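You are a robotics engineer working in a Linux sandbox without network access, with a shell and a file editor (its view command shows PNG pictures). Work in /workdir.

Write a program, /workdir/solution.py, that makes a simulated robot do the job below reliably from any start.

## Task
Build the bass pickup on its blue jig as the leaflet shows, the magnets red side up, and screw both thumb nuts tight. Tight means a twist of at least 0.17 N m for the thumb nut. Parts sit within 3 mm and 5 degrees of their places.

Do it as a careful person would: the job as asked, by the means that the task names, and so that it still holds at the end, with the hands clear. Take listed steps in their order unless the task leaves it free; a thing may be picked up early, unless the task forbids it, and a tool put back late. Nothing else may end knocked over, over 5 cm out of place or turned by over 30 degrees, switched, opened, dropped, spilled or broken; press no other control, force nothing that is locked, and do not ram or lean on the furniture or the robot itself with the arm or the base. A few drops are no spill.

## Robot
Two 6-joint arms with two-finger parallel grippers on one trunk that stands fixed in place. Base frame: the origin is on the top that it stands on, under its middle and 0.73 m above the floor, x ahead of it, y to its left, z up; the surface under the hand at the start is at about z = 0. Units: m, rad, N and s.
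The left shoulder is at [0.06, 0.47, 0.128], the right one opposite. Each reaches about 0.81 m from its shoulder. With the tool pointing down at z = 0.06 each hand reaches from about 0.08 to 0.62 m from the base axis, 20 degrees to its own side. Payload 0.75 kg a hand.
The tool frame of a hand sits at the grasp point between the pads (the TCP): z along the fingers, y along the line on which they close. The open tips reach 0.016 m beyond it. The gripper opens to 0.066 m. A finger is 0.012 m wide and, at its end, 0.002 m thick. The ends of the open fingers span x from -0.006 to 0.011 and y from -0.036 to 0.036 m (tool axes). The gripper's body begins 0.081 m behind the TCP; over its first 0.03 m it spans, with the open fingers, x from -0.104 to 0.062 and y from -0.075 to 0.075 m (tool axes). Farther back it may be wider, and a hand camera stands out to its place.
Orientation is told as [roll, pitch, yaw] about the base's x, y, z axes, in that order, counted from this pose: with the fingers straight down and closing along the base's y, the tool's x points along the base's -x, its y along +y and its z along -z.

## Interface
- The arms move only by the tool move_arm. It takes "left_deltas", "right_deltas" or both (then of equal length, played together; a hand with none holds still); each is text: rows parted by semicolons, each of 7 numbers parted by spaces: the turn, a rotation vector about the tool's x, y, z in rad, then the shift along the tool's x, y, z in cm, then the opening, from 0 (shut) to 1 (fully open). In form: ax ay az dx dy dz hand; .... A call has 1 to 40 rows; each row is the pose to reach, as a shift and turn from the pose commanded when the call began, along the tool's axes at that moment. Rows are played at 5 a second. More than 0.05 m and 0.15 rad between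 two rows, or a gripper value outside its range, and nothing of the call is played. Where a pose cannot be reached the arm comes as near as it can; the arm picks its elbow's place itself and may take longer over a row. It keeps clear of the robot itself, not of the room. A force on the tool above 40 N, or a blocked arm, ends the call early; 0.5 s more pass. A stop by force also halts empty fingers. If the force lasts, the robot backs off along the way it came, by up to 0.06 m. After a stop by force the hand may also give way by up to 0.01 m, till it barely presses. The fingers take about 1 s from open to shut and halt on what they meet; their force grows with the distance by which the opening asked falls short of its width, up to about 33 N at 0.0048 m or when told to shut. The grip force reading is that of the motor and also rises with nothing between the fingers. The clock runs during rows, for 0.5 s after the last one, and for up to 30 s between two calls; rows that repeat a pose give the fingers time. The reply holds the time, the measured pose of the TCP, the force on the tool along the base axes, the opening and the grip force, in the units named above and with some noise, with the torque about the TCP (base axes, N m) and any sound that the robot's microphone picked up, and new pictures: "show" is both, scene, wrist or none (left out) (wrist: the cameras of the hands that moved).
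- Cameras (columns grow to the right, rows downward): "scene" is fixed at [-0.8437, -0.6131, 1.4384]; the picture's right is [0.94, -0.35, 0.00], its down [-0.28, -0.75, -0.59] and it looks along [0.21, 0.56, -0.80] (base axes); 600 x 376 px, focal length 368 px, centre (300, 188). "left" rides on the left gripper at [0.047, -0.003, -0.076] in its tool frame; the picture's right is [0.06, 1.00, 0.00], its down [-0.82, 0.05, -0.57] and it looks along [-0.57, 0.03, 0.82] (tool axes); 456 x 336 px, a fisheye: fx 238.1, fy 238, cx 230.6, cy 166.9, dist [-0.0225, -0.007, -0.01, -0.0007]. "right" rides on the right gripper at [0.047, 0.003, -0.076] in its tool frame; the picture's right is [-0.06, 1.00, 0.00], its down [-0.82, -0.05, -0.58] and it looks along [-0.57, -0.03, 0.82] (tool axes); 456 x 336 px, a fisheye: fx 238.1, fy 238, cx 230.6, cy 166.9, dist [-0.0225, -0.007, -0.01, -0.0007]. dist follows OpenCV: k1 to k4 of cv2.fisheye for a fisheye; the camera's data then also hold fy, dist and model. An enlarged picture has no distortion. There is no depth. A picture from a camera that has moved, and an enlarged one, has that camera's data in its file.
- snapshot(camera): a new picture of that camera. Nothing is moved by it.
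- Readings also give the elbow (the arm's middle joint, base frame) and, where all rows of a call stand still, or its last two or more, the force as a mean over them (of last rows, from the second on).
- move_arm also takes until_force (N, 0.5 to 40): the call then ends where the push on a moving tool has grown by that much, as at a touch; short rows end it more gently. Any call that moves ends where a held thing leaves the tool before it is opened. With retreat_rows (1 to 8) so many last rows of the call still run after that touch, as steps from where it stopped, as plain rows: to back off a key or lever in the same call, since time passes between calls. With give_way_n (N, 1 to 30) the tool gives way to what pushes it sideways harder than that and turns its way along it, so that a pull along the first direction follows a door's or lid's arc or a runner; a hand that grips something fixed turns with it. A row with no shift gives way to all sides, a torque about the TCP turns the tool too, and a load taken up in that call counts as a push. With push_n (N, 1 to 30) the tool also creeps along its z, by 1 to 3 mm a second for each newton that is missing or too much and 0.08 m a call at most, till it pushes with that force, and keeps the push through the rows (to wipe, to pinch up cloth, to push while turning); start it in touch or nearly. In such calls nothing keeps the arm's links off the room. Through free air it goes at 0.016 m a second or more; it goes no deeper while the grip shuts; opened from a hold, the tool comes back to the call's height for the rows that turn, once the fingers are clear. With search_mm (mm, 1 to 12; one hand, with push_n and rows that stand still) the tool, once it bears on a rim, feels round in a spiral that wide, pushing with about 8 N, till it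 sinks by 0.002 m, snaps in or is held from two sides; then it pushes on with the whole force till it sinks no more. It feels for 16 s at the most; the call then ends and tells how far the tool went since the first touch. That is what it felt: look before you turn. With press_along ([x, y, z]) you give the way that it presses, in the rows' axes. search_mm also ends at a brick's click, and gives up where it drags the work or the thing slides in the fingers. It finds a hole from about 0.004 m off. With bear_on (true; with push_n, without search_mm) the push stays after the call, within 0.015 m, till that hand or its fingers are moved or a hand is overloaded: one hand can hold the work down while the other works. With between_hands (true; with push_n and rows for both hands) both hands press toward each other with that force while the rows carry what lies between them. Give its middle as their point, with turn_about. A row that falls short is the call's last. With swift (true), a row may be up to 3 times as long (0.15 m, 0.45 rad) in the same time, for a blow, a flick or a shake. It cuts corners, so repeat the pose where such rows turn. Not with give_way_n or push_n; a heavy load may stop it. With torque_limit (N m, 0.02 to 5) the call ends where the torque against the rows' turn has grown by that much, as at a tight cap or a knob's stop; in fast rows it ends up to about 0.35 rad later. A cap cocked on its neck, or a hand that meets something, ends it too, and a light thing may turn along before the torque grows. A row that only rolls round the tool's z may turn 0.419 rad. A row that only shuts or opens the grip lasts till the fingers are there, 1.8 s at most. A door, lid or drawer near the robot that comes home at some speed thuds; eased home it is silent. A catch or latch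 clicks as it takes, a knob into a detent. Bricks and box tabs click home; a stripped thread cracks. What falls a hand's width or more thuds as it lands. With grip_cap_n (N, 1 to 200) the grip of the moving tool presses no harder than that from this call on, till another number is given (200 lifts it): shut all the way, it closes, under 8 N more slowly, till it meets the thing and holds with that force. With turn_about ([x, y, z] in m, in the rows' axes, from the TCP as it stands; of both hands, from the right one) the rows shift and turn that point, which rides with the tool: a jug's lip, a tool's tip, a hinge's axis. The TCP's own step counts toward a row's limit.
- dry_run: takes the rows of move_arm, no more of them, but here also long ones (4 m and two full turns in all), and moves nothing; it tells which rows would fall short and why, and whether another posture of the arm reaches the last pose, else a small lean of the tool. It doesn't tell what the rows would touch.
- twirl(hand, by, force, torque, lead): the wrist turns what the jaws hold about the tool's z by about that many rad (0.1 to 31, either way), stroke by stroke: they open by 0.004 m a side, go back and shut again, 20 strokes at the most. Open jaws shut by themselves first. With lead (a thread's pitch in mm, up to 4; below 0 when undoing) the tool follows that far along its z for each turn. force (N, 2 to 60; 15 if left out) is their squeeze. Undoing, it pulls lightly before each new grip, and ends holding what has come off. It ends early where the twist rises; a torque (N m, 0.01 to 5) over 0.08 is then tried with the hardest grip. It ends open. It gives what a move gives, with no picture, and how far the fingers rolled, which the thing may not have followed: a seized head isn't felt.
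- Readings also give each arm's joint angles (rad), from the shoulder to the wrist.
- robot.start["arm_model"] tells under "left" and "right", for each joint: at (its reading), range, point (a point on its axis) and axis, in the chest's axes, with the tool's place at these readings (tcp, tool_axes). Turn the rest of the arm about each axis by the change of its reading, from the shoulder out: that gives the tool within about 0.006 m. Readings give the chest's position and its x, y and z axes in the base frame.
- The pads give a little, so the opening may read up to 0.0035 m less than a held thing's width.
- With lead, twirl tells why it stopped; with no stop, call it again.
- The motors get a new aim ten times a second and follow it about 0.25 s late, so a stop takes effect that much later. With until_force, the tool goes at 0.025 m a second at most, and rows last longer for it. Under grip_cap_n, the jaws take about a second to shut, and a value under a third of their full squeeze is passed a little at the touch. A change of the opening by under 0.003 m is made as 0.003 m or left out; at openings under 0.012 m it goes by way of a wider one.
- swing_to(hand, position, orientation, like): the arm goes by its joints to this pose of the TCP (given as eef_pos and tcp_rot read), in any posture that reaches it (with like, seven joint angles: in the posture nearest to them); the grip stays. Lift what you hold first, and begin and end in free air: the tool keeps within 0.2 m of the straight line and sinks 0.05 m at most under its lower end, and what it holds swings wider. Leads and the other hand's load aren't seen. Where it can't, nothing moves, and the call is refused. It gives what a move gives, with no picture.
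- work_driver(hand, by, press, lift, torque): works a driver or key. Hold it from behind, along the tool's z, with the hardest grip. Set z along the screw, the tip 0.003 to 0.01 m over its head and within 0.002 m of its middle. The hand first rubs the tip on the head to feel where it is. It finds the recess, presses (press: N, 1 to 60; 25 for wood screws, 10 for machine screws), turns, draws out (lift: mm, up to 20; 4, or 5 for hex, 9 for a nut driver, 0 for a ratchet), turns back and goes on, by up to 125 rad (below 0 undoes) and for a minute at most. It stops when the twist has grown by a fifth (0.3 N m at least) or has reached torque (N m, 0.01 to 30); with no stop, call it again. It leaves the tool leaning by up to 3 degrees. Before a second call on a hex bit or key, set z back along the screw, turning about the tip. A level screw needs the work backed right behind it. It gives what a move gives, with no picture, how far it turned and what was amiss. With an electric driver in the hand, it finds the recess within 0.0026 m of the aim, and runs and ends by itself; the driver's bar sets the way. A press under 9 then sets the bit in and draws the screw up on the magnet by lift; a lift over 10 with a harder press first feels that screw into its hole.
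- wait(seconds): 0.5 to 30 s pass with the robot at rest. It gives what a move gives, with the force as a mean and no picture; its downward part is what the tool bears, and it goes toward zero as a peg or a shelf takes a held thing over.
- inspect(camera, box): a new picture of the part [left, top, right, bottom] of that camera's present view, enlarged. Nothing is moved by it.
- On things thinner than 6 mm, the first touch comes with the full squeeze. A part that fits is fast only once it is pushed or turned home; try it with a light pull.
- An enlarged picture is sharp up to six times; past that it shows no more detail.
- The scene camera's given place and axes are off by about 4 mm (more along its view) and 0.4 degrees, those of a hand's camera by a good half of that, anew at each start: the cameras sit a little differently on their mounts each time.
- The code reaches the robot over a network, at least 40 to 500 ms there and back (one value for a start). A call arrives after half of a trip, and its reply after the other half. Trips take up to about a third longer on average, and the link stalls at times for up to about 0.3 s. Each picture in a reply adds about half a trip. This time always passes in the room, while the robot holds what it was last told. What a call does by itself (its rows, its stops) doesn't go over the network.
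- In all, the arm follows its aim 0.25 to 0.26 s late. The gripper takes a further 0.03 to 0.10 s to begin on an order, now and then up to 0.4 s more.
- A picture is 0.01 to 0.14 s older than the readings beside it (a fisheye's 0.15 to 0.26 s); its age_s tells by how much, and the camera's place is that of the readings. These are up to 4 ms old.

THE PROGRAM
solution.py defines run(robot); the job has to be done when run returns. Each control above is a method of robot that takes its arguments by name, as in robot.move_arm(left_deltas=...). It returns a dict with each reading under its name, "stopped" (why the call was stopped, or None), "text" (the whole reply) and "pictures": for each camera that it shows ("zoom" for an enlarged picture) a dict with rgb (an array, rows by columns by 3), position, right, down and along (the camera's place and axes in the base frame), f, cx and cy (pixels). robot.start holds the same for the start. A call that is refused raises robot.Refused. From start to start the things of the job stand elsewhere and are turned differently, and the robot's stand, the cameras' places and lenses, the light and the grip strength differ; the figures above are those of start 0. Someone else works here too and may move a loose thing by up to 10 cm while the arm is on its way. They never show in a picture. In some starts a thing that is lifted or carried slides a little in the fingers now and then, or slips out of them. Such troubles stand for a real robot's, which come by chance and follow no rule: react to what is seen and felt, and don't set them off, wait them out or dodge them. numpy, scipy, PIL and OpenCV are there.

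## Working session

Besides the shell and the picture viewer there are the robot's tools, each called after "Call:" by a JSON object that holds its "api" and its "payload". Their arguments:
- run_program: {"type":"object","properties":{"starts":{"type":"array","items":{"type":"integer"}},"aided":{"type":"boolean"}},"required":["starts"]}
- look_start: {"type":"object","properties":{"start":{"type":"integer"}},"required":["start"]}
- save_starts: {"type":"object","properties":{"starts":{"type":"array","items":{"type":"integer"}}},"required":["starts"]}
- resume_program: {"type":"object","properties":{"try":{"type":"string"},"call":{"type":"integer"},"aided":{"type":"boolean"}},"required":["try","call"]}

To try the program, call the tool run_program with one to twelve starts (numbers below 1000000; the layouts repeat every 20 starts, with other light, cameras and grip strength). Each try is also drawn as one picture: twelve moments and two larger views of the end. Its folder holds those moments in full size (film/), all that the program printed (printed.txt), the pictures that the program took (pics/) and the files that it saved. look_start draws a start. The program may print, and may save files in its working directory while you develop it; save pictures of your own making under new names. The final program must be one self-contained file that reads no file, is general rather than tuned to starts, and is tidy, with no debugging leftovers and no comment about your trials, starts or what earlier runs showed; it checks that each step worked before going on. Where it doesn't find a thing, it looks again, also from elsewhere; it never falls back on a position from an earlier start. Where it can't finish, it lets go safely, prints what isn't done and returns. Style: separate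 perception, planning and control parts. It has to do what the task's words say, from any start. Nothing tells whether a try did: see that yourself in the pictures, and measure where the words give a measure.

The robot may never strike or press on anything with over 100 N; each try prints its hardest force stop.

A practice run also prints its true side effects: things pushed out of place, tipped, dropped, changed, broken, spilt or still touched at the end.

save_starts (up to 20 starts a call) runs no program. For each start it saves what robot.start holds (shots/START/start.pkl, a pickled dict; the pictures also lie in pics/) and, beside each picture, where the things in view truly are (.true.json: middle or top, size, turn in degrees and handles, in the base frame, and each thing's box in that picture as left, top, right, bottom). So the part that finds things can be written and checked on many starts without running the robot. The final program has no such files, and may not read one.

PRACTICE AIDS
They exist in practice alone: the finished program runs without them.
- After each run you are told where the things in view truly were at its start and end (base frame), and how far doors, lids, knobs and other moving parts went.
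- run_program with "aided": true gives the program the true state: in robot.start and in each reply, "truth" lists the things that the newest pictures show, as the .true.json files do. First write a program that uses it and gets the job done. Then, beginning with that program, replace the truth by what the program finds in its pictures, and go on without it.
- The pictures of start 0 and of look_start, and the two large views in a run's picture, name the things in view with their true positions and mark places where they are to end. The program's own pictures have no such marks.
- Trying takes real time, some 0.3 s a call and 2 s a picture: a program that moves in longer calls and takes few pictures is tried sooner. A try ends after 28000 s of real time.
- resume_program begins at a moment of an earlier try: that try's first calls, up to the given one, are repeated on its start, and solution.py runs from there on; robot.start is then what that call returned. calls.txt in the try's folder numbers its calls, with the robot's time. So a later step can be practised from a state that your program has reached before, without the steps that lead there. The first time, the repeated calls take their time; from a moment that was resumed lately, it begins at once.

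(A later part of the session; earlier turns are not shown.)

```bash
cd /workdir; cat src/10_parts*; cat src/00_head*
```

```text
# ======================================================================================
# Part models. A part's origin is the middle of its top face, x runs along its length.
# ======================================================================================

BOARD_TOP, HOLDER_TOP, JIG_TOP = 12 * MM, 20 * MM, 40 * MM
REST_HEIGHT = 8 * MM
STUD_X, STUD_TOP = 60 * MM, 27 * MM
POLE_X = np.array([-28.5, -9.5, 9.5, 28.5]) * MM
ROW_Y = 11.6 * MM
PEG_X = 39.5 * MM
SLOT_X = 19.5 * MM


def segment(a, b, contrast=0, rim=False, spacing=2 * MM):
    """Edge samples: point, tangent, contrast (1: the face on the left is the brighter one),
    and whether they show only as a rim against what lies behind the part."""
    a, b = np.array(a, float), np.array(b, float)
    count = max(3, round(np.linalg.norm(b - a) / spacing))
    share = (np.arange(count)[:, None] + 0.75) / (count + 0.5)
    return np.c_[a + share * (b - a), np.tile([*unit(b - a), contrast, rim], (count, 1))]


def rectangle(half_x, half_y, z, x=0.0, hole=False, **kind):
    corners = [(x + sx * half_x, sy * half_y, z) for sx, sy in ((-1, -1), (1, -1), (1, 1), (-1, 1))]
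    corners = corners[::-1] if hole else corners
    return np.vstack([segment(a, b, **kind) for a, b in zip(corners, corners[1:] + corners[:1])])


def uprights(half_x, half_y, top, bottom, **kind):
    return np.vstack([segment((sx * half_x, sy * half_y, top), (sx * half_x, sy * half_y, bottom), **kind)
                      for sx in (-1, 1) for sy in (-1, 1)])


def circle(x, y, z, radius, count=16, hole=False, contrast=0, rim=False):
    a = (np.arange(count) + 0.5) * 2 * np.pi / count
    way = -1 if hole else 1
    return np.c_[x + radius * np.cos(a), y + radius * np.sin(a), np.full(count, z),
                 -way * np.sin(a), way * np.cos(a), np.tile([0, contrast, rim], (count, 1))]


def block(half_x, half_y, top, bottom, x=0.0):
    """Corners of a box."""
    return np.array(list(itertools.product((x - half_x, x + half_x), (-half_y, half_y), (top, bottom))))


def drum(radius, top, bottom, x=0.0):
    """Corners of a prism that stands for a cylinder."""
    return np.vstack([circle(x, 0, z, radius)[:, :3] for z in (top, bottom)])


def bounding_planes(corners):
    """Rows (normal, offset) with normal . p + offset <= 0 inside the corners' hull."""
    return np.unique(np.round(ConvexHull(corners).equations, 7), axis=0)


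def moved_planes(m, planes):
    return planes @ inverse(m)


def blocked(points, eye, planes, margin):
    """Which points the convex body, grown by the margin, hides from the eye."""
    at_point = points @ planes[:, :3].T + planes[:, 3] - margin
    at_eye = planes[:, :3] @ eye + planes[:, 3] - margin
    with np.errstate(divide="ignore", invalid="ignore"):
        crossing = at_point / (at_point - at_eye)
    enter = np.where((at_point > 0) & (at_eye <= 0), crossing, 0.0).max(axis=1)
    leave = np.where((at_point <= 0) & (at_eye > 0), crossing, 1.0).min(axis=1)
    return (enter < leave) & ~((at_point > 0) & (at_eye > 0)).any(axis=1)


class Shape:
    """A thing as the cameras see it (edges, round flanks) and as fingers meet it (convex lumps).

    lies: the attitudes in which it is looked for; doubles: turns that leave it looking much the same;
    tips: small topplings and shifts that a first fit may miss; two_faced: it may go in either way up.
    """

    def __init__(self, name, edges, lumps, flanks=(), tone="colour", lies=(np.eye(4),), doubles=(), tips=(),
                 is_round=False, two_faced=False, middle=None):
        self.name = name
        self.edges = np.vstack(edges) if edges else None
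        self.flanks = flanks
        self.lumps = lumps
        self.tone = tone
        self.lies, self.doubles, self.tips = lies, doubles, tips
        self.is_round, self.two_faced = is_round, two_faced
        self.solids = [bounding_planes(lump) for lump in lumps]
        self.corners = np.vstack(lumps)
        self.middle = (self.corners.min(axis=0) + self.corners.max(axis=0)) / 2 if middle is None else np.array(middle)
        self.radius = np.linalg.norm(self.corners - self.middle, axis=1).max()

    def outline(self, eye):
        """The edges that can be seen from the eye, which is given in the part's frame."""
        edges = [self.edges]
        for x, radius, top, bottom in self.flanks:
            towards = eye[:2] - (x, 0)
            spread = np.arccos(min(1.0, radius / (np.linalg.norm(towards) + 1e-9)))
            if spread > 0.3:
                for side in (-1, 1):
                    a = np.arctan2(towards[1], towards[0]) + side * spread
                    px, py = x + radius * np.cos(a), radius * np.sin(a)
                    edges.append(segment((px, py, top), (px, py, bottom), spacing=1.2 * MM))
        edges = np.vstack(edges)
        probes = edges[:, :3] + 3 * MM * edges[:, 7:] * unit(edges[:, :3] - eye)
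        hidden = np.zeros(len(edges), bool)
        for planes in self.solids:
            hidden |= blocked(probes, eye, planes, -0.08 * MM)
        return edges[~hidden]

    def turned(self, m, rotation):
        """The pose m after a turn about the part's middle, in its own axes."""
        return m @ shift(*self.middle) @ rotation @ shift(*-self.middle)

    def lowest(self, m):
        return carry(m, self.corners)[:, 2].min()

    def highest(self, m):
        return carry(m, self.corners)[:, 2].max()

    def twins(self, m):
        """The poses that cannot be told from m."""
        spins = np.array([0, np.pi])
        if self.is_round:
            spins = np.arange(24) * 15 * DEG + (np.arctan2(m[2, 1], m[2, 0]) if abs(m[2, 2]) < 0.999 else 0)
        flips = rolls(0, 180) if self.two_faced else rolls(0)
        return np.array([self.turned(m, rot_z(spin) @ flip) for flip in flips for spin in spins])

    def squared(self, m, slack=5 * DEG):
        """The pose m, laid flat on a face if it nearly is."""
        up = m[2, :3]
        flat = np.sign(up) * (np.abs(up) == np.abs(up).max())
        if self.is_round and not flat[2]:
            flat = unit(up * (1, 1, 0))
        if flat @ up < np.cos(slack):
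            return m
        return self.turned(m, turn(np.cross(flat, up)))

    @cached_property
    def skin(self):
        """Points along the lumps' edges, for clearance checks."""
        points = [self.corners, self.middle[None]]
        for lump in self.lumps:
            pairs = {tuple(sorted(pair)) for face in ConvexHull(lump).simplices for pair in itertools.combinations(face, 2)}
            for a, b in pairs:
                points.append(np.linspace(lump[a], lump[b], 2 + int(np.linalg.norm(lump[a] - lump[b]) / (4 * MM))))
        points = np.vstack(points)
        return points[np.unique(np.round(points / (2 * MM)), axis=0, return_index=True)[1]]


@dataclass(eq=False)
class Thing:
    """A shape at a pose. score: the share of its visible edges that the pictures bore out."""
    shape: Shape
    pose: np.ndarray
    score: float = 1.0

    @property
    def middle(self):
        return carry(self.pose, self.shape.middle)


def clearance(a, b):
    """About the gap between two things; below zero where they overlap."""
    apart = np.linalg.norm(a.middle - b.middle) - a.shape.radius - b.shape.radius
    if apart > 15 * MM:
        return apart
    relative = inverse(b.pose) @ a.pose
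    return min((points @ planes[:, :3].T + planes[:, 3]).max(axis=1).min()
               for points, solids in ((carry(relative, a.shape.skin), b.shape.solids),
                                      (carry(inverse(relative), b.shape.skin), a.shape.solids))
               for planes in solids)


def rolls(*degrees):
    return [rot_x(angle * DEG) for angle in degrees]


def pitches(*degrees):
    return [rot_y(angle * DEG) for angle in degrees]


def ear(side):
    """Edges of one of the cover's ears."""
    corners = np.array([(46.9 * side, -10, -13.5), (70 * side, -10, -13.5), (70 * side, 10, -13.5), (46.9 * side, 10, -13.5)])
    return np.vstack([segment(a, b) for a, b in zip(corners * MM, corners[1:] * MM)]
                     + [circle(side * STUD_X, 0, -13.5 * MM, 3.6 * MM, 12, True)])


JIG = Shape(
    "jig",
    [rectangle(85.1 * MM, 45.1 * MM, z * MM, contrast=1, rim=True, spacing=3 * MM) for z in (-2.8, -21.8)]
    + [circle(x, 0, 24.3 * MM, 3.1 * MM, 10, contrast=-1, rim=True) for x in (-STUD_X, STUD_X)],
    [np.vstack([block(85.1 * MM, 45.1 * MM, -2.8 * MM, -21.8 * MM), block(81.6 * MM, 41.6 * MM, 0, 0)])]
    + [drum(3 * MM, STUD_TOP, 0, x) for x in (-STUD_X, STUD_X)],
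    [(x, 3.1 * MM, 23 * MM, 14 * MM) for x in (-STUD_X, STUD_X)], tone="blue", middle=(0, 0, 0))

HOLDER = Shape(
    "wooden holder",
    [rectangle(87.5 * MM, 42 * MM, 0, spacing=3 * MM)]
    + [circle(x * MM, y * MM, 0, 5.25 * MM, 16, True, 1) for x in (-67.5, -22.5, 22.5, 67.5) for y in (-25, 25)],
    [block(87.5 * MM, 42 * MM, 0, -8 * MM)])

PLATE = Shape(
    "baseplate",
    [rectangle(70 * MM, 25 * MM, 0, spacing=3 * MM)] + [circle(x, 0, 0, 3.35 * MM, 14, True) for x in (-STUD_X, STUD_X)],
    [block(70 * MM, 25 * MM, 0, -1.4 * MM)], two_faced=True)

FRAME = Shape(
    "spacer frame",
    [rectangle(70 * MM, 25 * MM, 0, contrast=1, spacing=3 * MM)]
    + [circle(x, y, 0, 5.1 * MM, 16, True, 1) for x in POLE_X for y in (-ROW_Y, ROW_Y)]
    + [circle(x, y, 0, 2.2 * MM, 8, True, 1) for x in (-PEG_X, PEG_X) for y in (-ROW_Y, ROW_Y)]
    + [circle(x, 0, 0, 3.25 * MM, 12, True, 1) for x in (-STUD_X, STUD_X)]
    + [rectangle(17.35 * MM, 4.35 * MM, 0, x, True, contrast=1) for x in (-SLOT_X, SLOT_X)],
    [block(70 * MM, 25 * MM, 0, -8 * MM)], two_faced=True)

MAGNET = Shape(
    "bar magnet",
    [rectangle(16.35 * MM, 3.385 * MM, 0, contrast=1, spacing=1.2 * MM)]
    + [rectangle(16.8 * MM, 3.87 * MM, z, rim=True) for z in (-0.2 * MM, -7.8 * MM)],
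    [block(16.85 * MM, 3.85 * MM, 0, -7.8 * MM)], doubles=rolls(90, 180, 270), tips=pitches(13, -13))

COIL = Shape(
    "wound coil",
    [rectangle(44 * MM, 11 * MM, z * MM, spacing=3 * MM) for z in (0, -14)]
    + [rectangle(44 * MM, 11 * MM, z * MM, spacing=6 * MM) for z in (-1.5, -12.5)]
    + [rectangle(41.5 * MM, 10 * MM, z * MM, spacing=6 * MM) for z in (-1.5, -12.5)]
    + [uprights(41.5 * MM, 10 * MM, -1.5 * MM, -12.5 * MM)]
    + [circle(x, 0, z, 5.05 * MM, 16, True) for x in POLE_X for z in (0, -14 * MM)]
    + [circle(x, 0, z * MM, r * MM, 10) for x in (-PEG_X, PEG_X) for z, r in ((-17.1, 1.9), (-14.1, 1.95))],
    [block(41.5 * MM, 10 * MM, -1.5 * MM, -12.5 * MM)]
    + [block(44 * MM, 11 * MM, z * MM, (z - 1.5) * MM) for z in (0, -12.5)]
    + [drum(1.9 * MM, -14 * MM, -17.9 * MM, x) for x in (-PEG_X, PEG_X)],
    [(x, 1.9 * MM, -14.3 * MM, -17 * MM) for x in (-PEG_X, PEG_X)],
    lies=rolls(0, 20, -20, 40, -40, 90) + pitches(9, -9), doubles=rolls(180),
    tips=rolls(20, -20) + [shift(x=19 * MM), shift(x=-19 * MM)], middle=(0, 0, -7 * MM))

POLE = Shape(
    "pole piece",
    [circle(0, 0, z * MM, r * MM, 20) for z, r in ((0, 3.73), (-1.05, 4.72), (-23.95, 4.72), (-25, 3.73))],
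    [np.vstack([drum(3.73 * MM, 0, -25 * MM), drum(4.72 * MM, -1.05 * MM, -23.95 * MM)])],
    [(0, 4.72 * MM, -1.5 * MM, -23.5 * MM)], lies=rolls(0, 90), tips=rolls(8, -8) + pitches(8, -8),
    is_round=True, two_faced=True)

COVER = Shape(
    "pickup cover",
    [rectangle(46.9 * MM, 25.4 * MM, z, spacing=3 * MM) for z in (0, -16 * MM)]
    + [circle(x, y, 0, 5.5 * MM, 16, True) for x in POLE_X for y in (-ROW_Y, ROW_Y)] + [ear(-1), ear(1)],
    [block(46.9 * MM, 25.4 * MM, 0, -16 * MM), block(70 * MM, 10 * MM, -13.5 * MM, -16 * MM)])

NUT = Shape(
    "thumb nut",
    [circle(0, 0, z * MM, 11.8 * MM, 30) for z in (-0.3, -9.5)]
    + [circle(0, 0, z * MM, 3.3 * MM, 16, True) for z in (0, -26)] + [circle(0, 0, -25.7 * MM, 6 * MM, 20)],
    [drum(11.8 * MM, 0, -9.5 * MM), drum(6 * MM, -9.5 * MM, -26 * MM)],
    [(0, 11.8 * MM, -1 * MM, -9 * MM), (0, 6 * MM, -11 * MM, -25 * MM)], lies=rolls(0, 70, 90, 180),
    tips=pitches(20, -20), is_round=True)

HAND = Shape("hand", [], [block(83 * MM, 75 * MM, -81 * MM, -115 * MM, -21 * MM),
                          block(21 * MM, 25 * MM, -62 * MM, -81 * MM, 50 * MM)])

FINGERTIP = np.array([3.55, 0, 16.0]) * MM      # midway between the fingers' ends, in the tool frame


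def finger_corner(width, side, near, outer, back):
    """A corner of a wedge finger's cross-section, so far back from its end."""
    x = 5.0 * MM + 0.19 * back if near else -5.0 * MM - 0.355 * back
    y = width / 2 - 0.1 * MM + 0.1 * back + outer * (1.7 * MM + 0.375 * back)
    return FINGERTIP + (x, side * y, -back)


def fingers(width):
    """Both fingers at this opening, in the tool frame."""
    return finger_pair(round(width, 4))


@lru_cache(maxsize=512)
def finger_pair(width):
    edges, lumps = [], []
    for side in (-1, 1):
        corner = partial(finger_corner, width, side)
        edges += [segment(corner(1, 0, 0), corner(0, 0, 0), spacing=0.8 * MM),
                  segment(corner(1, 0, 0), corner(1, 1, 0)),
                  segment(corner(0, 0, 0), corner(0, 0, 35 * MM), spacing=1.2 * MM),
                  segment(corner(1, 1, 0), corner(1, 1, 25 * MM), spacing=1.2 * MM)]
        lumps.append(np.array([corner(*c) for c in itertools.product((0, 1), (0, 1), (0, 75 * MM))]))
    return Shape("fingers", edges, lumps)


@dataclass(eq=False)
class Seat:
    """A part's place on the jig, and how it gets there.

    entry: how high above its place it first meets its guide; catch: how far it has to be in
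    before it may be let go; guide: the seat of the part that guides it, or None for the jig;
    thread: how much of the way it has to be screwed; aside: how far to the side it comes down,
    to pass a close neighbour.
    """
    shape: Shape
    offset: np.ndarray
    entry: float
    catch: float
    guide: "Seat" = None
    thread: float = 0.0
    aside: float = 0.0


def leaflet_order():
    plate = Seat(PLATE, shift(z=1.4 * MM), STUD_TOP, 18 * MM)
    frame = Seat(FRAME, shift(z=10.5 * MM), STUD_TOP - 2.5 * MM, 18 * MM)
    magnets = [Seat(MAGNET, shift(x, 0, 10.5 * MM), 8 * MM, 2.5 * MM, frame) for x in (-SLOT_X, SLOT_X)]
    coils = [Seat(COIL, shift(0, y, 24.5 * MM), 4 * MM, 0.5 * MM, frame, aside=0.3 * y) for y in (ROW_Y, -ROW_Y)]
    poles = [Seat(POLE, coil.offset @ shift(x, 0, 3 * MM), 22 * MM, 8 * MM, coil) for x in POLE_X for coil in coils]
    cover = Seat(COVER, shift(z=26.5 * MM), STUD_TOP - 10.5 * MM, 15 * MM)
    nuts = [Seat(NUT, shift(x, 0, 39 * MM), STUD_TOP - 13 * MM, 0, thread=5.5 * MM) for x in (-STUD_X, STUD_X)]
    return [plate, frame, *magnets, *coils, *poles, cover, *nuts]


SEATS = leaflet_order()
"""Builds the bass pickup on its jig with two soft arms and their hand cameras.

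The file has five parts: geometry, part models, perception, planning and control,
followed by the job itself. Poses are 4 x 4 matrices in the base frame, lengths in m.
"""
import itertools
import time
from collections import Counter
from dataclasses import dataclass, replace
from functools import cached_property, lru_cache, partial

import cv2
import numpy as np
from scipy.optimize import least_squares
from scipy.spatial import ConvexHull
from scipy.spatial.transform import Rotation

cv2.setNumThreads(1)

# ======================================================================================
# Geometry
# ======================================================================================

MM = 1e-3
DEG = np.pi / 180
UP = np.array([0.0, 0.0, 1.0])
TOOL_DOWN = np.diag([-1.0, 1.0, -1.0])


def pose(rotation=None, position=(0, 0, 0)):
    m = np.eye(4)
    if rotation is not None:
        m[:3, :3] = rotation
    m[:3, 3] = position
    return m


def shift(x=0.0, y=0.0, z=0.0):
    return pose(None, (x, y, z))


def turn(rotvec):
    return pose(cv2.Rodrigues(np.array(rotvec, float))[0])


def rot_x(angle):
    return turn((angle, 0, 0))


def rot_y(angle):
    return turn((0, angle, 0))


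def rot_z(angle):
    return turn((0, 0, angle))


def inverse(m):
    return pose(m[:3, :3].T, -m[:3, :3].T @ m[:3, 3])


def nudge(six):
    """The pose with this shift and rotation vector."""
    return pose(turn(six[3:6])[:3, :3], six[:3])


def rotvec_of(m):
    return Rotation.from_matrix(m[:3, :3]).as_rotvec()


def difference(a, b):
    """The shift and rotation vector that lead from a to b, along a's axes."""
    step = inverse(a) @ b
    return np.r_[step[:3, 3], rotvec_of(step)]


def carry(m, points):
    return np.asarray(points) @ m[:3, :3].T + m[:3, 3]


def unit(v):
    return v / (np.linalg.norm(v, axis=-1, keepdims=True) + 1e-12)


def heading(m):
    return np.arctan2(m[1, 0], m[0, 0])


def tilt(m):
    return np.arccos(np.clip(m[2, 2], -1, 1))


def wrap(angle):
    return (angle + np.pi) % (2 * np.pi) - np.pi


def level(m):
    """The upright pose with the same place and heading."""
    return shift(*m[:3, 3]) @ rot_z(heading(m))


def gap(a, b):
    return np.linalg.norm(a[:3, 3] - b[:3, 3])


def raised(m, height):
    return shift(z=height) @ m


def angle_about(axis, a, b):
    """The turn about the axis that takes direction a to direction b."""
    return np.arctan2(axis @ np.cross(a, b), a @ b - (a @ axis) * (b @ axis))
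```

```bash
cd /workdir; cat src/20_vision*; cat src/25_search*
```

```text
# ======================================================================================
# Perception
# ======================================================================================

def camera_pose(picture):
    axes = np.array([picture["right"], picture["down"], picture["along"]]).T
    return pose(Rotation.from_matrix(axes).as_matrix(), picture["position"])


class Lens:
    """Maps points in a camera's frame to pixels: a pinhole, or a fisheye if dist is given."""

    def __init__(self, picture):
        self.focal = picture["f"]
        self.centre = np.array([picture["cx"], picture["cy"]]) - 0.5
        self.dist = picture.get("dist")
        self.size = np.array(picture["rgb"].shape[1::-1])

    def pixels(self, points):
        if self.dist is None:
            return points[..., :2] / np.maximum(points[..., 2:], 1e-3) * self.focal + self.centre
        radius = np.hypot(points[..., 0], points[..., 1]) + 1e-12
        angle = np.arctan2(radius, points[..., 2])
        bent = angle * np.polyval(np.r_[self.dist[::-1], 1.0], angle ** 2)
        return points[..., :2] * (self.focal * bent / radius)[..., None] + self.centre

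    def holds(self, pixels, border=2):
        return ((pixels >= border) & (pixels <= self.size - 1 - border)).all(axis=-1)


def sample(image, pixels):
    grid = pixels.astype(np.float32)
    values = cv2.remap(image, grid[..., 0], grid[..., 1], cv2.INTER_LINEAR, borderMode=cv2.BORDER_REPLICATE)
    return values.reshape(*pixels.shape[:-1], -1)


def grain_of(image, faint):
    """Each pixel's edge direction as (cos 2a, sin 2a), weighted by how clear the edge is."""
    gx, gy = (np.atleast_3d(cv2.Sobel(image, cv2.CV_32F, *d, scale=1 / 8)) for d in ((1, 0), (0, 1)))
    doubled = np.dstack([(gx * gx - gy * gy).sum(axis=2), 2 * (gx * gy).sum(axis=2)])
    return doubled / ((gx * gx + gy * gy).sum(axis=2, keepdims=True) + (2 * faint) ** 2)


class Tones:
    """A picture prepared for finding edges: in all its colours, or by blueness alone."""

    def __init__(self, rgb, tone):
        image = cv2.GaussianBlur(16 * np.sqrt(rgb.astype(np.float32) + 6), (0, 0), 0.7)
        if tone == "blue":
            image = 200 * (image[..., 2:] - image[..., :1]) / image.mean(axis=2, keepdims=True)
        self.image = image
        self.faint = max(1.2, 1.1 * np.median(np.linalg.norm(image[:, 2:] - image[:, :-2], axis=2)))

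    @cached_property
    def grain(self):
        return grain_of(self.image, self.faint)


class View:
    """A hand camera's picture, with the posture and finger opening it was taken at."""

    def __init__(self, picture, linkage, q, width):
        self.rgb = picture["rgb"]
        self.lens = Lens(picture)
        self.linkage, self.q, self.width = linkage, q, width
        self.tones = lru_cache(partial(Tones, self.rgb))
        self.others = []
        self.locate()

    def locate(self):
        """Places the view by the present calibration."""
        self.tool = self.linkage.true_tool(self.q)
        self.camera = self.tool @ self.linkage.true_mount()
        self.from_base = inverse(self.camera)
        self.eye = self.camera[:3, 3]

    def pixels(self, points):
        return self.lens.pixels(carry(self.from_base, points))

    def _screens(self):
        return self.others + [Thing(fingers(self.width), self.tool)]

    def sees(self, points, past=None):
        """Which points are in the picture and not behind a finger or another known thing."""
        seen = self.lens.holds(self.pixels(points))
        if not seen.any():
            return seen
        rays = unit(points - self.eye)
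        for thing in self._screens():
            middle = thing.middle - self.eye
            if thing.shape is not past and (rays @ middle).max() ** 2 > middle @ middle - thing.shape.radius ** 2:
                for planes in thing.shape.solids:
                    seen &= ~blocked(points, self.eye, moved_planes(thing.pose, planes), 0.4 * MM)
        return seen

    def uncovered(self, but=()):
        """A mask that is 1 away from the picture's border, the fingers and the known things."""
        mask = np.ones(self.rgb.shape[:2], np.uint8)
        for thing in self._screens():
            for lump in thing.shape.lumps:
                points = carry(self.from_base @ thing.pose, lump)
                if thing not in but and points[:, 2].min() > 0.002:
                    cv2.fillConvexPoly(mask, cv2.convexHull(self.lens.pixels(points).round().astype(np.int32)), 0)
        return cv2.erode(mask, np.ones((9, 9)), borderType=cv2.BORDER_CONSTANT, borderValue=0)

    def laid_flat(self, image, corner, step, size):
        """An image of this enlarged view as it falls on a level square grid, whose rows follow x."""
        grid = np.c_[(0, step, 0, 0), (step, 0, 0, 0), (*corner, 1)]
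        lens = np.c_[np.eye(3, 2) * self.lens.focal, (*self.lens.centre, 1)]
        return cv2.warpPerspective(image, lens @ self.from_base[:3] @ grid, (size, size), flags=cv2.INTER_LINEAR | cv2.WARP_INVERSE_MAP)

    def edges_of(self, shape, m):
        edges = shape.outline(carry(inverse(m), self.eye))
        return edges[self.sees(carry(m, edges[:, :3]), shape if shape.name == "fingers" else None)]

    def trace(self, edges, m):
        """Pixels of the edge samples, and the unit normals that point to their right."""
        at = self.pixels(carry(m, edges[:, :3]))
        along = unit(self.pixels(carry(m, edges[:, :3] + 1e-4 * edges[:, 3:6])) - at)
        return at, np.c_[-along[:, 1], along[:, 0]]

    def snap(self, shape, edges, m, reach):
        """Looks across each edge sample for the picture's edge: pixel, normal, clearness."""
        tones = self.tones(shape.tone)
        at, normal = self.trace(edges, m)
        along = np.c_[normal[:, 1], -normal[:, 0]]
        offsets = np.arange(-np.ceil(reach) - 1, np.ceil(reach) + 1.1, 0.5)
        lines = at[:, None] + normal[:, None] * offsets[:, None]
        profile = sum(sample(tones.image, lines + k * along[:, None]) for k in (-1, 0, 1)) / 3
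        change = (profile[:, 2:] - profile[:, :-2]) / tones.faint
        strength = np.linalg.norm(change, axis=2) * (edges[:, 6:7] * change.sum(axis=2) <= 0)
        before, here, after = strength[:, :-2], strength[:, 1:-1], strength[:, 2:]
        offsets = offsets[2:-2]
        peaks = here * ((here >= after) & (here > before))
        merit = peaks / (peaks + 4) * np.exp(-0.5 * (offsets / (0.7 * reach)) ** 2)
        best = (np.arange(len(edges)), np.argmax(merit, axis=1))
        bend = np.minimum(before[best] - 2 * here[best] + after[best], -1e-6)
        offset = offsets[best[1]] + np.clip(0.25 * (before[best] - after[best]) / bend, -0.25, 0.25)
        return at + normal * offset[:, None], normal, peaks[best]

    def scale_at(self, point):
        """Pixels per metre at this point."""
        return self.lens.focal / max(0.02, carry(self.from_base, point)[2])


@dataclass(eq=False)
class Sighting(Thing):
    """A thing as fitted to so many edge samples."""
    count: int = 0
    covariance: np.ndarray = None

    def support(self):
        return (self.score - 0.3) * self.count

    def merit(self):
        return self.score * self.count / (self.count + 20)


def fit(views, shape, start, spread, reach=2 * MM, prior=None, shares=(1.0, 0.7, 0.45, 0.25, 0.0)):
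    """Pulls a shape onto the pictures' edges. Spread: how far it may be from the prior, per axis."""
    prior = start if prior is None else prior
    spread = np.maximum(spread, 1e-6)
    m = start
    for share in shares:
        found = []
        for view in views:
            edges = view.edges_of(shape, m)
            if len(edges):
                span = np.clip(share * reach * view.scale_at(m[:3, 3]), 2.0, 40.0)
                found.append((view, edges, span, *view.snap(shape, edges, m, span)))
        if not found:
            return Sighting(shape, m, 0.0, 0, np.diag(spread ** 2))

        def misses(trial):
            return np.concatenate([((view.pixels(carry(trial, edges[:, :3])) - at) * normal).sum(axis=1)
                                   for view, edges, _, at, normal, _ in found])

        clear = np.concatenate([clearness for *_, clearness in found])
        trust = np.clip((clear - 1) / 3, 0, 1)
        softness = np.concatenate([np.full(len(edges), max(0.45, span / 5)) for _, edges, span, *_ in found])
        miss = misses(m)
        slopes = np.array([(misses(m @ nudge(1e-5 * e)) - miss) / 1e-5 for e in np.eye(6)]).T
        away = difference(prior, m)
        step = np.zeros(6)
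        for widen in (2.5, 1.5, 1.0, 1.0):
            weights = trust / (1 + ((miss + slopes @ step) / (widen * softness)) ** 2) ** 2 / (3 * softness) ** 2
            covariance = np.linalg.inv(slopes.T @ (weights[:, None] * slopes) + np.diag(spread ** -2.0))
            step = -covariance @ (slopes.T @ (weights * miss) + away / spread ** 2)
        m = m @ nudge(step)
    hits = np.clip(clear - 1, 0, 1) * np.exp(-0.5 * (misses(m) / 0.9) ** 2)
    return Sighting(shape, m, float(hits.mean()), len(hits), covariance)


def slide(view, shape, poses, span, blur=1.0):
    """Of these poses, each shifted across the picture by up to span, the one that suits it best."""
    scale = view.scale_at(poses[0][:3, 3])
    stride = max(1, int(blur))
    ticks = np.arange(-int(span * scale / stride), int(span * scale / stride) + 1) * stride
    border = ticks[-1] + 1
    grain = cv2.GaussianBlur(view.tones(shape.tone).grain, (0, 0), blur)
    grain = cv2.copyMakeBorder(grain, border, border, border, border, cv2.BORDER_CONSTANT)
    best, best_pose = -np.inf, poses[0]
    for m in poses:
        edges = view.edges_of(shape, m)
        at, normal = view.trace(edges, m)
        merit = np.zeros((len(ticks), len(ticks)), np.float32)
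        for (x, y), (nx, ny) in zip(np.round(at).astype(int) + 1, normal):
            patch = grain[y:y + 2 * border - 1:stride, x:x + 2 * border - 1:stride]
            merit += patch @ np.float32([nx * nx - ny * ny, 2 * nx * ny])
        row, column = np.unravel_index(np.argmax(merit), merit.shape)
        if merit[row, column] / (len(edges) + 30) > best:
            best = merit[row, column] / (len(edges) + 30)
            best_pose = shift(*view.camera[:3, :2] @ (ticks[column], ticks[row]) / scale) @ m
    return best_pose


LOOSE = np.r_[[0.02] * 3, [0.1] * 3]
ROUGH = np.r_[[4 * MM] * 3, [0.15] * 3]
SLACK = np.r_[[1.5 * MM] * 3, [0.01] * 3]
CLOSE = np.r_[[0.7 * MM] * 3, [0.01] * 3]


def acquire(view, shape, rough, span, swing=0.0, axis=UP, spread=LOOSE, blur=2.0):
    """Fits a shape that may be off by this span, and by this swing about an axis."""
    turns = np.linspace(-swing, swing, 1 + 2 * round(swing / 0.035))
    slid = slide(view, shape, [shape.turned(rough, turn(a * axis @ rough[:3, :3])) for a in turns], span, blur)
    reach = np.clip(7 / view.scale_at(slid[:3, 3]), 1.2 * MM, 3 * MM)
    return max((fit([view], shape, fit([view], shape, m, spread, reach).pose, spread, reach / 3) for m in (slid, rough)),
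               key=Sighting.support)


def best_attempt(attempt, shape, m):
    """The sighting that an attempt gives from the pose m; while that is poor, a clearly better one from the shape's tips."""
    def climb(start):
        found = attempt(start)
        for _ in range(2):
            again = attempt(found.pose) if 0.25 < found.score < 0.8 else found
            if again.merit() < found.merit() + 0.02:
                break
            found = again
        return found

    best = climb(m)
    for _ in range(0 if shape is POLE and abs(m[2, 2]) > 0.9 else 2):
        other = max((climb(shape.turned(m, tip)) for tip in shape.tips if best.score < 0.8), key=Sighting.merit, default=best)
        best = other if other.merit() > best.merit() + 0.04 else best
        m = best.pose
    return best


def spread_at(m, along, height, tip, swing):
    """Spreads along and about a pose's own axes, from those along and about the base's."""
    return np.sqrt(np.r_[np.square([along, along, height]) @ m[:3, :3] ** 2, np.square([tip, tip, swing]) @ m[:3, :3] ** 2])


def redness(views, m):
    """How red the top of a magnet at this pose shows: 1 to -1 from each view that sees it."""
    points = carry(m, [(x * MM, 0, 0.1 * MM) for x in np.linspace(-14, 14, 15)])
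    votes = 0.0
    for view in views:
        seen = view.sees(points)
        if unit(view.eye - m[:3, 3]) @ m[:3, 2] > 0.25 and seen.sum() > 3:
            red, green, blue = np.median(sample(view.rgb, view.pixels(points[seen])[None])[0], axis=0)
            votes += np.clip(8 * (red - max(green, blue)) / (red + 10) - 2.2, -1, 1)
    return votes


def yellowness(views, thing):
    """How much yellower than its surroundings a thing shows, as wood does and steel does not."""
    shape, contrasts = thing.shape, []
    for view in views:
        inside, around = (carry(thing.pose, shape.middle + scale * (shape.skin - shape.middle)) for scale in (0.5, 2.5))
        seen = view.sees(inside) & view.sees(around)
        if seen.sum() > 8:
            colours = np.log(sample(view.rgb, view.pixels(np.array([inside[seen], around[seen]]))) + 4.0)
            contrasts.append(np.median(colours[..., 1] - colours[..., 2], axis=1) @ (1, -1))
    return np.median(contrasts) if contrasts else 0.0


def right_way_up(views, found):
    """Of a sighting and its doubles, the one that the views bear out best."""
    shape = found.shape
    starts = [found.pose] + [shape.turned(found.pose, double) for double in shape.doubles]
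    if shape is MAGNET:
        return fit(views, shape, max(starts, key=partial(redness, views)), CLOSE, 0.6 * MM)
    return max((fit(views, shape, m, CLOSE, 0.5 * MM) for m in starts), key=Sighting.support)


class Relief:
    """The views' edges, gathered on a stack of level grids. What stands in a grid's plane
    falls on the same cells from every view, so a part's edges can be looked up there."""

    WAYS = 8        # edge directions told apart
    UNIT = 500      # what one view counts in the whole-number sums

    def __init__(self, views, tone, low, high, cell, supports):
        self.low, self.cell = np.array(low, float), cell
        self.steps = np.array([cell, cell, 2 * cell])
        nx, ny, nz = np.ceil((high - self.low) / self.steps).astype(int) + 1
        total = np.zeros((nz, nx, ny, 3), np.int16)
        for view in views:
            self._gather(view, tone, total, supports)
        angles = 2 * np.pi * np.arange(self.WAYS) / self.WAYS
        self.layers = np.zeros((self.WAYS, nz, nx, ny), np.int8)
        for k, sums in enumerate(total):
            mean = sums[..., :2] / (sums[..., 2:] + np.float32(0.7 * self.UNIT))
            for way, angle in enumerate(angles):
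                self.layers[way, k] = mean @ np.float32([np.cos(angle), -np.sin(angle)]) * 60

    def _gather(self, view, tone, total, supports):
        """Lays the view flat on the middle grid, and from there onto the others."""
        middle = self.low[2] + self.steps[2] * len(total) / 2
        origin = view.eye[:2] - 0.3
        lay_flat = partial(view.laid_flat, corner=(*origin, middle), step=self.cell / 2, size=int(1.2 / self.cell))
        tones, open_ground = view.tones(tone), lay_flat(view.uncovered(but=supports))
        grain = grain_of(lay_flat(tones.image), tones.faint) * open_ground[..., None]
        flat = (self.UNIT * np.dstack([2 * cv2.GaussianBlur(grain, (0, 0), 1.5), open_ground])).astype(np.int16)
        for k, layer in enumerate(total):
            scale = (view.eye[2] - middle) / (view.eye[2] - self.low[2] - k * self.steps[2])
            x0, y0 = (view.eye[:2] + scale * (self.low[:2] - view.eye[:2]) - origin) / (self.cell / 2)
            warp = np.array([[2 * scale, 0, y0], [0, 2 * scale, x0]])
            layer += cv2.warpAffine(flat, warp, layer.shape[1::-1], flags=cv2.INTER_LINEAR | cv2.WARP_INVERSE_MAP)

    def _stencil(self, shape, m):
        """Cells and directions of the edges that show from above; no one direction may outweigh the rest."""
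        edges = [shape.outline(carry(inverse(m), UP))]
        if shape.is_round and abs(m[2, 2]) > 0.9:
            edges += [circle(x, 0, z, radius, 12) for x, radius, top, bottom in shape.flanks
                      for z in np.arange(bottom, top - 2 * MM, 5 * MM)]
        edges = np.vstack(edges)
        along = edges[:, 3:6] @ m[:3, :3].T
        ways = np.round(np.arctan2(along[:, 1], along[:, 0]) * self.WAYS / np.pi) % self.WAYS
        stencil = np.c_[np.round(carry(m, edges[:, :3]) / self.steps), ways][np.abs(along[:, 2]) < 0.7].astype(int)
        stencil = stencil[np.unique(stencil // (2, 2, 1, 2), axis=0, return_index=True)[1]]
        groups = [stencil[stencil[:, 3] == way] for way in range(self.WAYS)]
        most = max(6, len(stencil) // 6)
        return np.vstack([group[::1 + len(group) // most] for group in groups])

    def match(self, shape, attitudes, rise):
        """Places for the shape, best first, with its lowest point up to rise above the lowest grid."""
        pad = int(shape.radius / self.cell) + 2
        depth, nx, ny = self.layers[0].shape
        best, which = np.zeros((nx - 2 * pad, ny - 2 * pad), np.float32), np.zeros((2, nx - 2 * pad, ny - 2 * pad), int)
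        poses = [raised(m, -shape.lowest(m)) for m in (attitude @ shift(*-shape.middle) for attitude in attitudes)]
        for index, m in enumerate(poses):
            stencil = self._stencil(shape, m)
            levels = min(int(rise / self.steps[2]) + 1, depth - stencil[:, 2].max())
            merit = np.zeros((levels, *best.shape), np.int16)
            for i, j, k, way in stencil:
                merit += self.layers[way][k:k + levels, pad + i:nx - pad + i, pad + j:ny - pad + j]
            top = merit.max(axis=0) / np.float32(len(stencil) + 10)
            better = top > best
            best[better], which[0, better], which[1, better] = top[better], index, merit[:, better].argmax(axis=0)
        peaks = np.argwhere((best == cv2.dilate(best, np.ones((7, 7)))) & (best > 0))
        peaks = peaks[np.argsort(-best[tuple(peaks.T)])[:400]]
        return [shift(*self.low + self.steps * (i + pad, j + pad, which[1, i, j])) @ poses[which[0, i, j]] for i, j in peaks]


def attitudes_of(shape, lies, cell):
    """Each way of lying, turned about the upright in steps of about a cell at the shape's ends."""
    count = int(np.pi * shape.radius / (1.6 * cell))
    attitudes = []
    for lie in lies:
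        if shape.is_round and abs(lie[2, 2]) > 0.99:
            attitudes.append(lie)
        else:
            halves = 2 if shape is NUT else 1
            attitudes += [rot_z(np.pi * k / count) @ lie for k in range(halves * count)]
    return attitudes


def examine(views, shape, start):
    """Fits a shape to all views that show it; each view is then scored with some slack of its own."""
    views = [view for view in views if len(view.edges_of(shape, start)) > 15]
    found = fit(views, shape, fit(views, shape, start, ROUGH, 2.5 * MM).pose, ROUGH, 1.2 * MM)
    apart = [fit([view], shape, found.pose, SLACK, 1.8 * MM, shares=(1.0, 0.5, 0.0)) for view in views]
    count = sum(sighting.count for sighting in apart)
    score = sum(sighting.score * sighting.count for sighting in apart) / (count + 20)
    if shape is MAGNET:
        score += 0.15 * np.clip(max(redness(views, shape.turned(found.pose, roll)) for roll in rolls(0, 90, 180, 270)) - 1, -1, 1)
    return Sighting(shape, found.pose, score, count, found.covariance)


def search(views, shape, low, high, count, lies=None, admits=None, supports=()):
    """Sightings, best first, of a shape whose middle is over the box and whose foot is in it.

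    admits: tells whether a thing could be at its pose at all; supports: known things that it may lie on.
    """
    cell = float(np.clip(shape.radius / 20, 1.25 * MM, 2.5 * MM))
    lies = shape.lies if lies is None else lies
    tallest = max(np.ptp(carry(lie, shape.corners)[:, 2]) for lie in lies)
    border = np.array([1, 1, 0]) * (shape.radius + 3 * cell)
    relief = Relief(views, shape.tone, low - border, high + border + UP * tallest, cell, supports)
    starts = (Thing(shape, m) for m in relief.match(shape, attitudes_of(shape, lies, cell), high[2] - low[2]))
    attempt, rank = partial(examine, views, shape), partial(sorted, key=lambda found: -found.score)
    sightings = rank(attempt(start.pose) for start in itertools.islice(filter(admits, starts), count))
    return rank([max(found, best_attempt(attempt, shape, found.pose), key=Sighting.merit) for found in sightings[:3]] + sightings[3:])


def free_spots(views, jig):
    """Spots on the board near the jig where the views show no edges."""
    cell = 2 * MM
    x, y = np.meshgrid(np.arange(-0.25, 0.25, cell), np.arange(-0.15, 0.16, cell))
    points = carry(level(jig), np.dstack([x, y, np.full_like(x, BOARD_TOP - jig[2, 3])]))
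    edgy, seen = np.zeros((2, *x.shape))
    for view in views:
        pixels, tones = view.pixels(points), view.tones("colour")
        inside = sample(view.uncovered(), pixels)[..., 0] == 1
        edgy += inside * (np.linalg.norm(grain_of(sample(tones.image, pixels), 2 * tones.faint), axis=2) > 0.5)
        seen += inside
    room = cell * cv2.distanceTransform(np.pad((seen > 1) & (edgy < 0.6 * seen), 1).astype(np.uint8), cv2.DIST_L2, 5)[1:-1, 1:-1]
    return list(points[::10, ::10][room[::10, ::10] > 22 * MM][:, :2])
```

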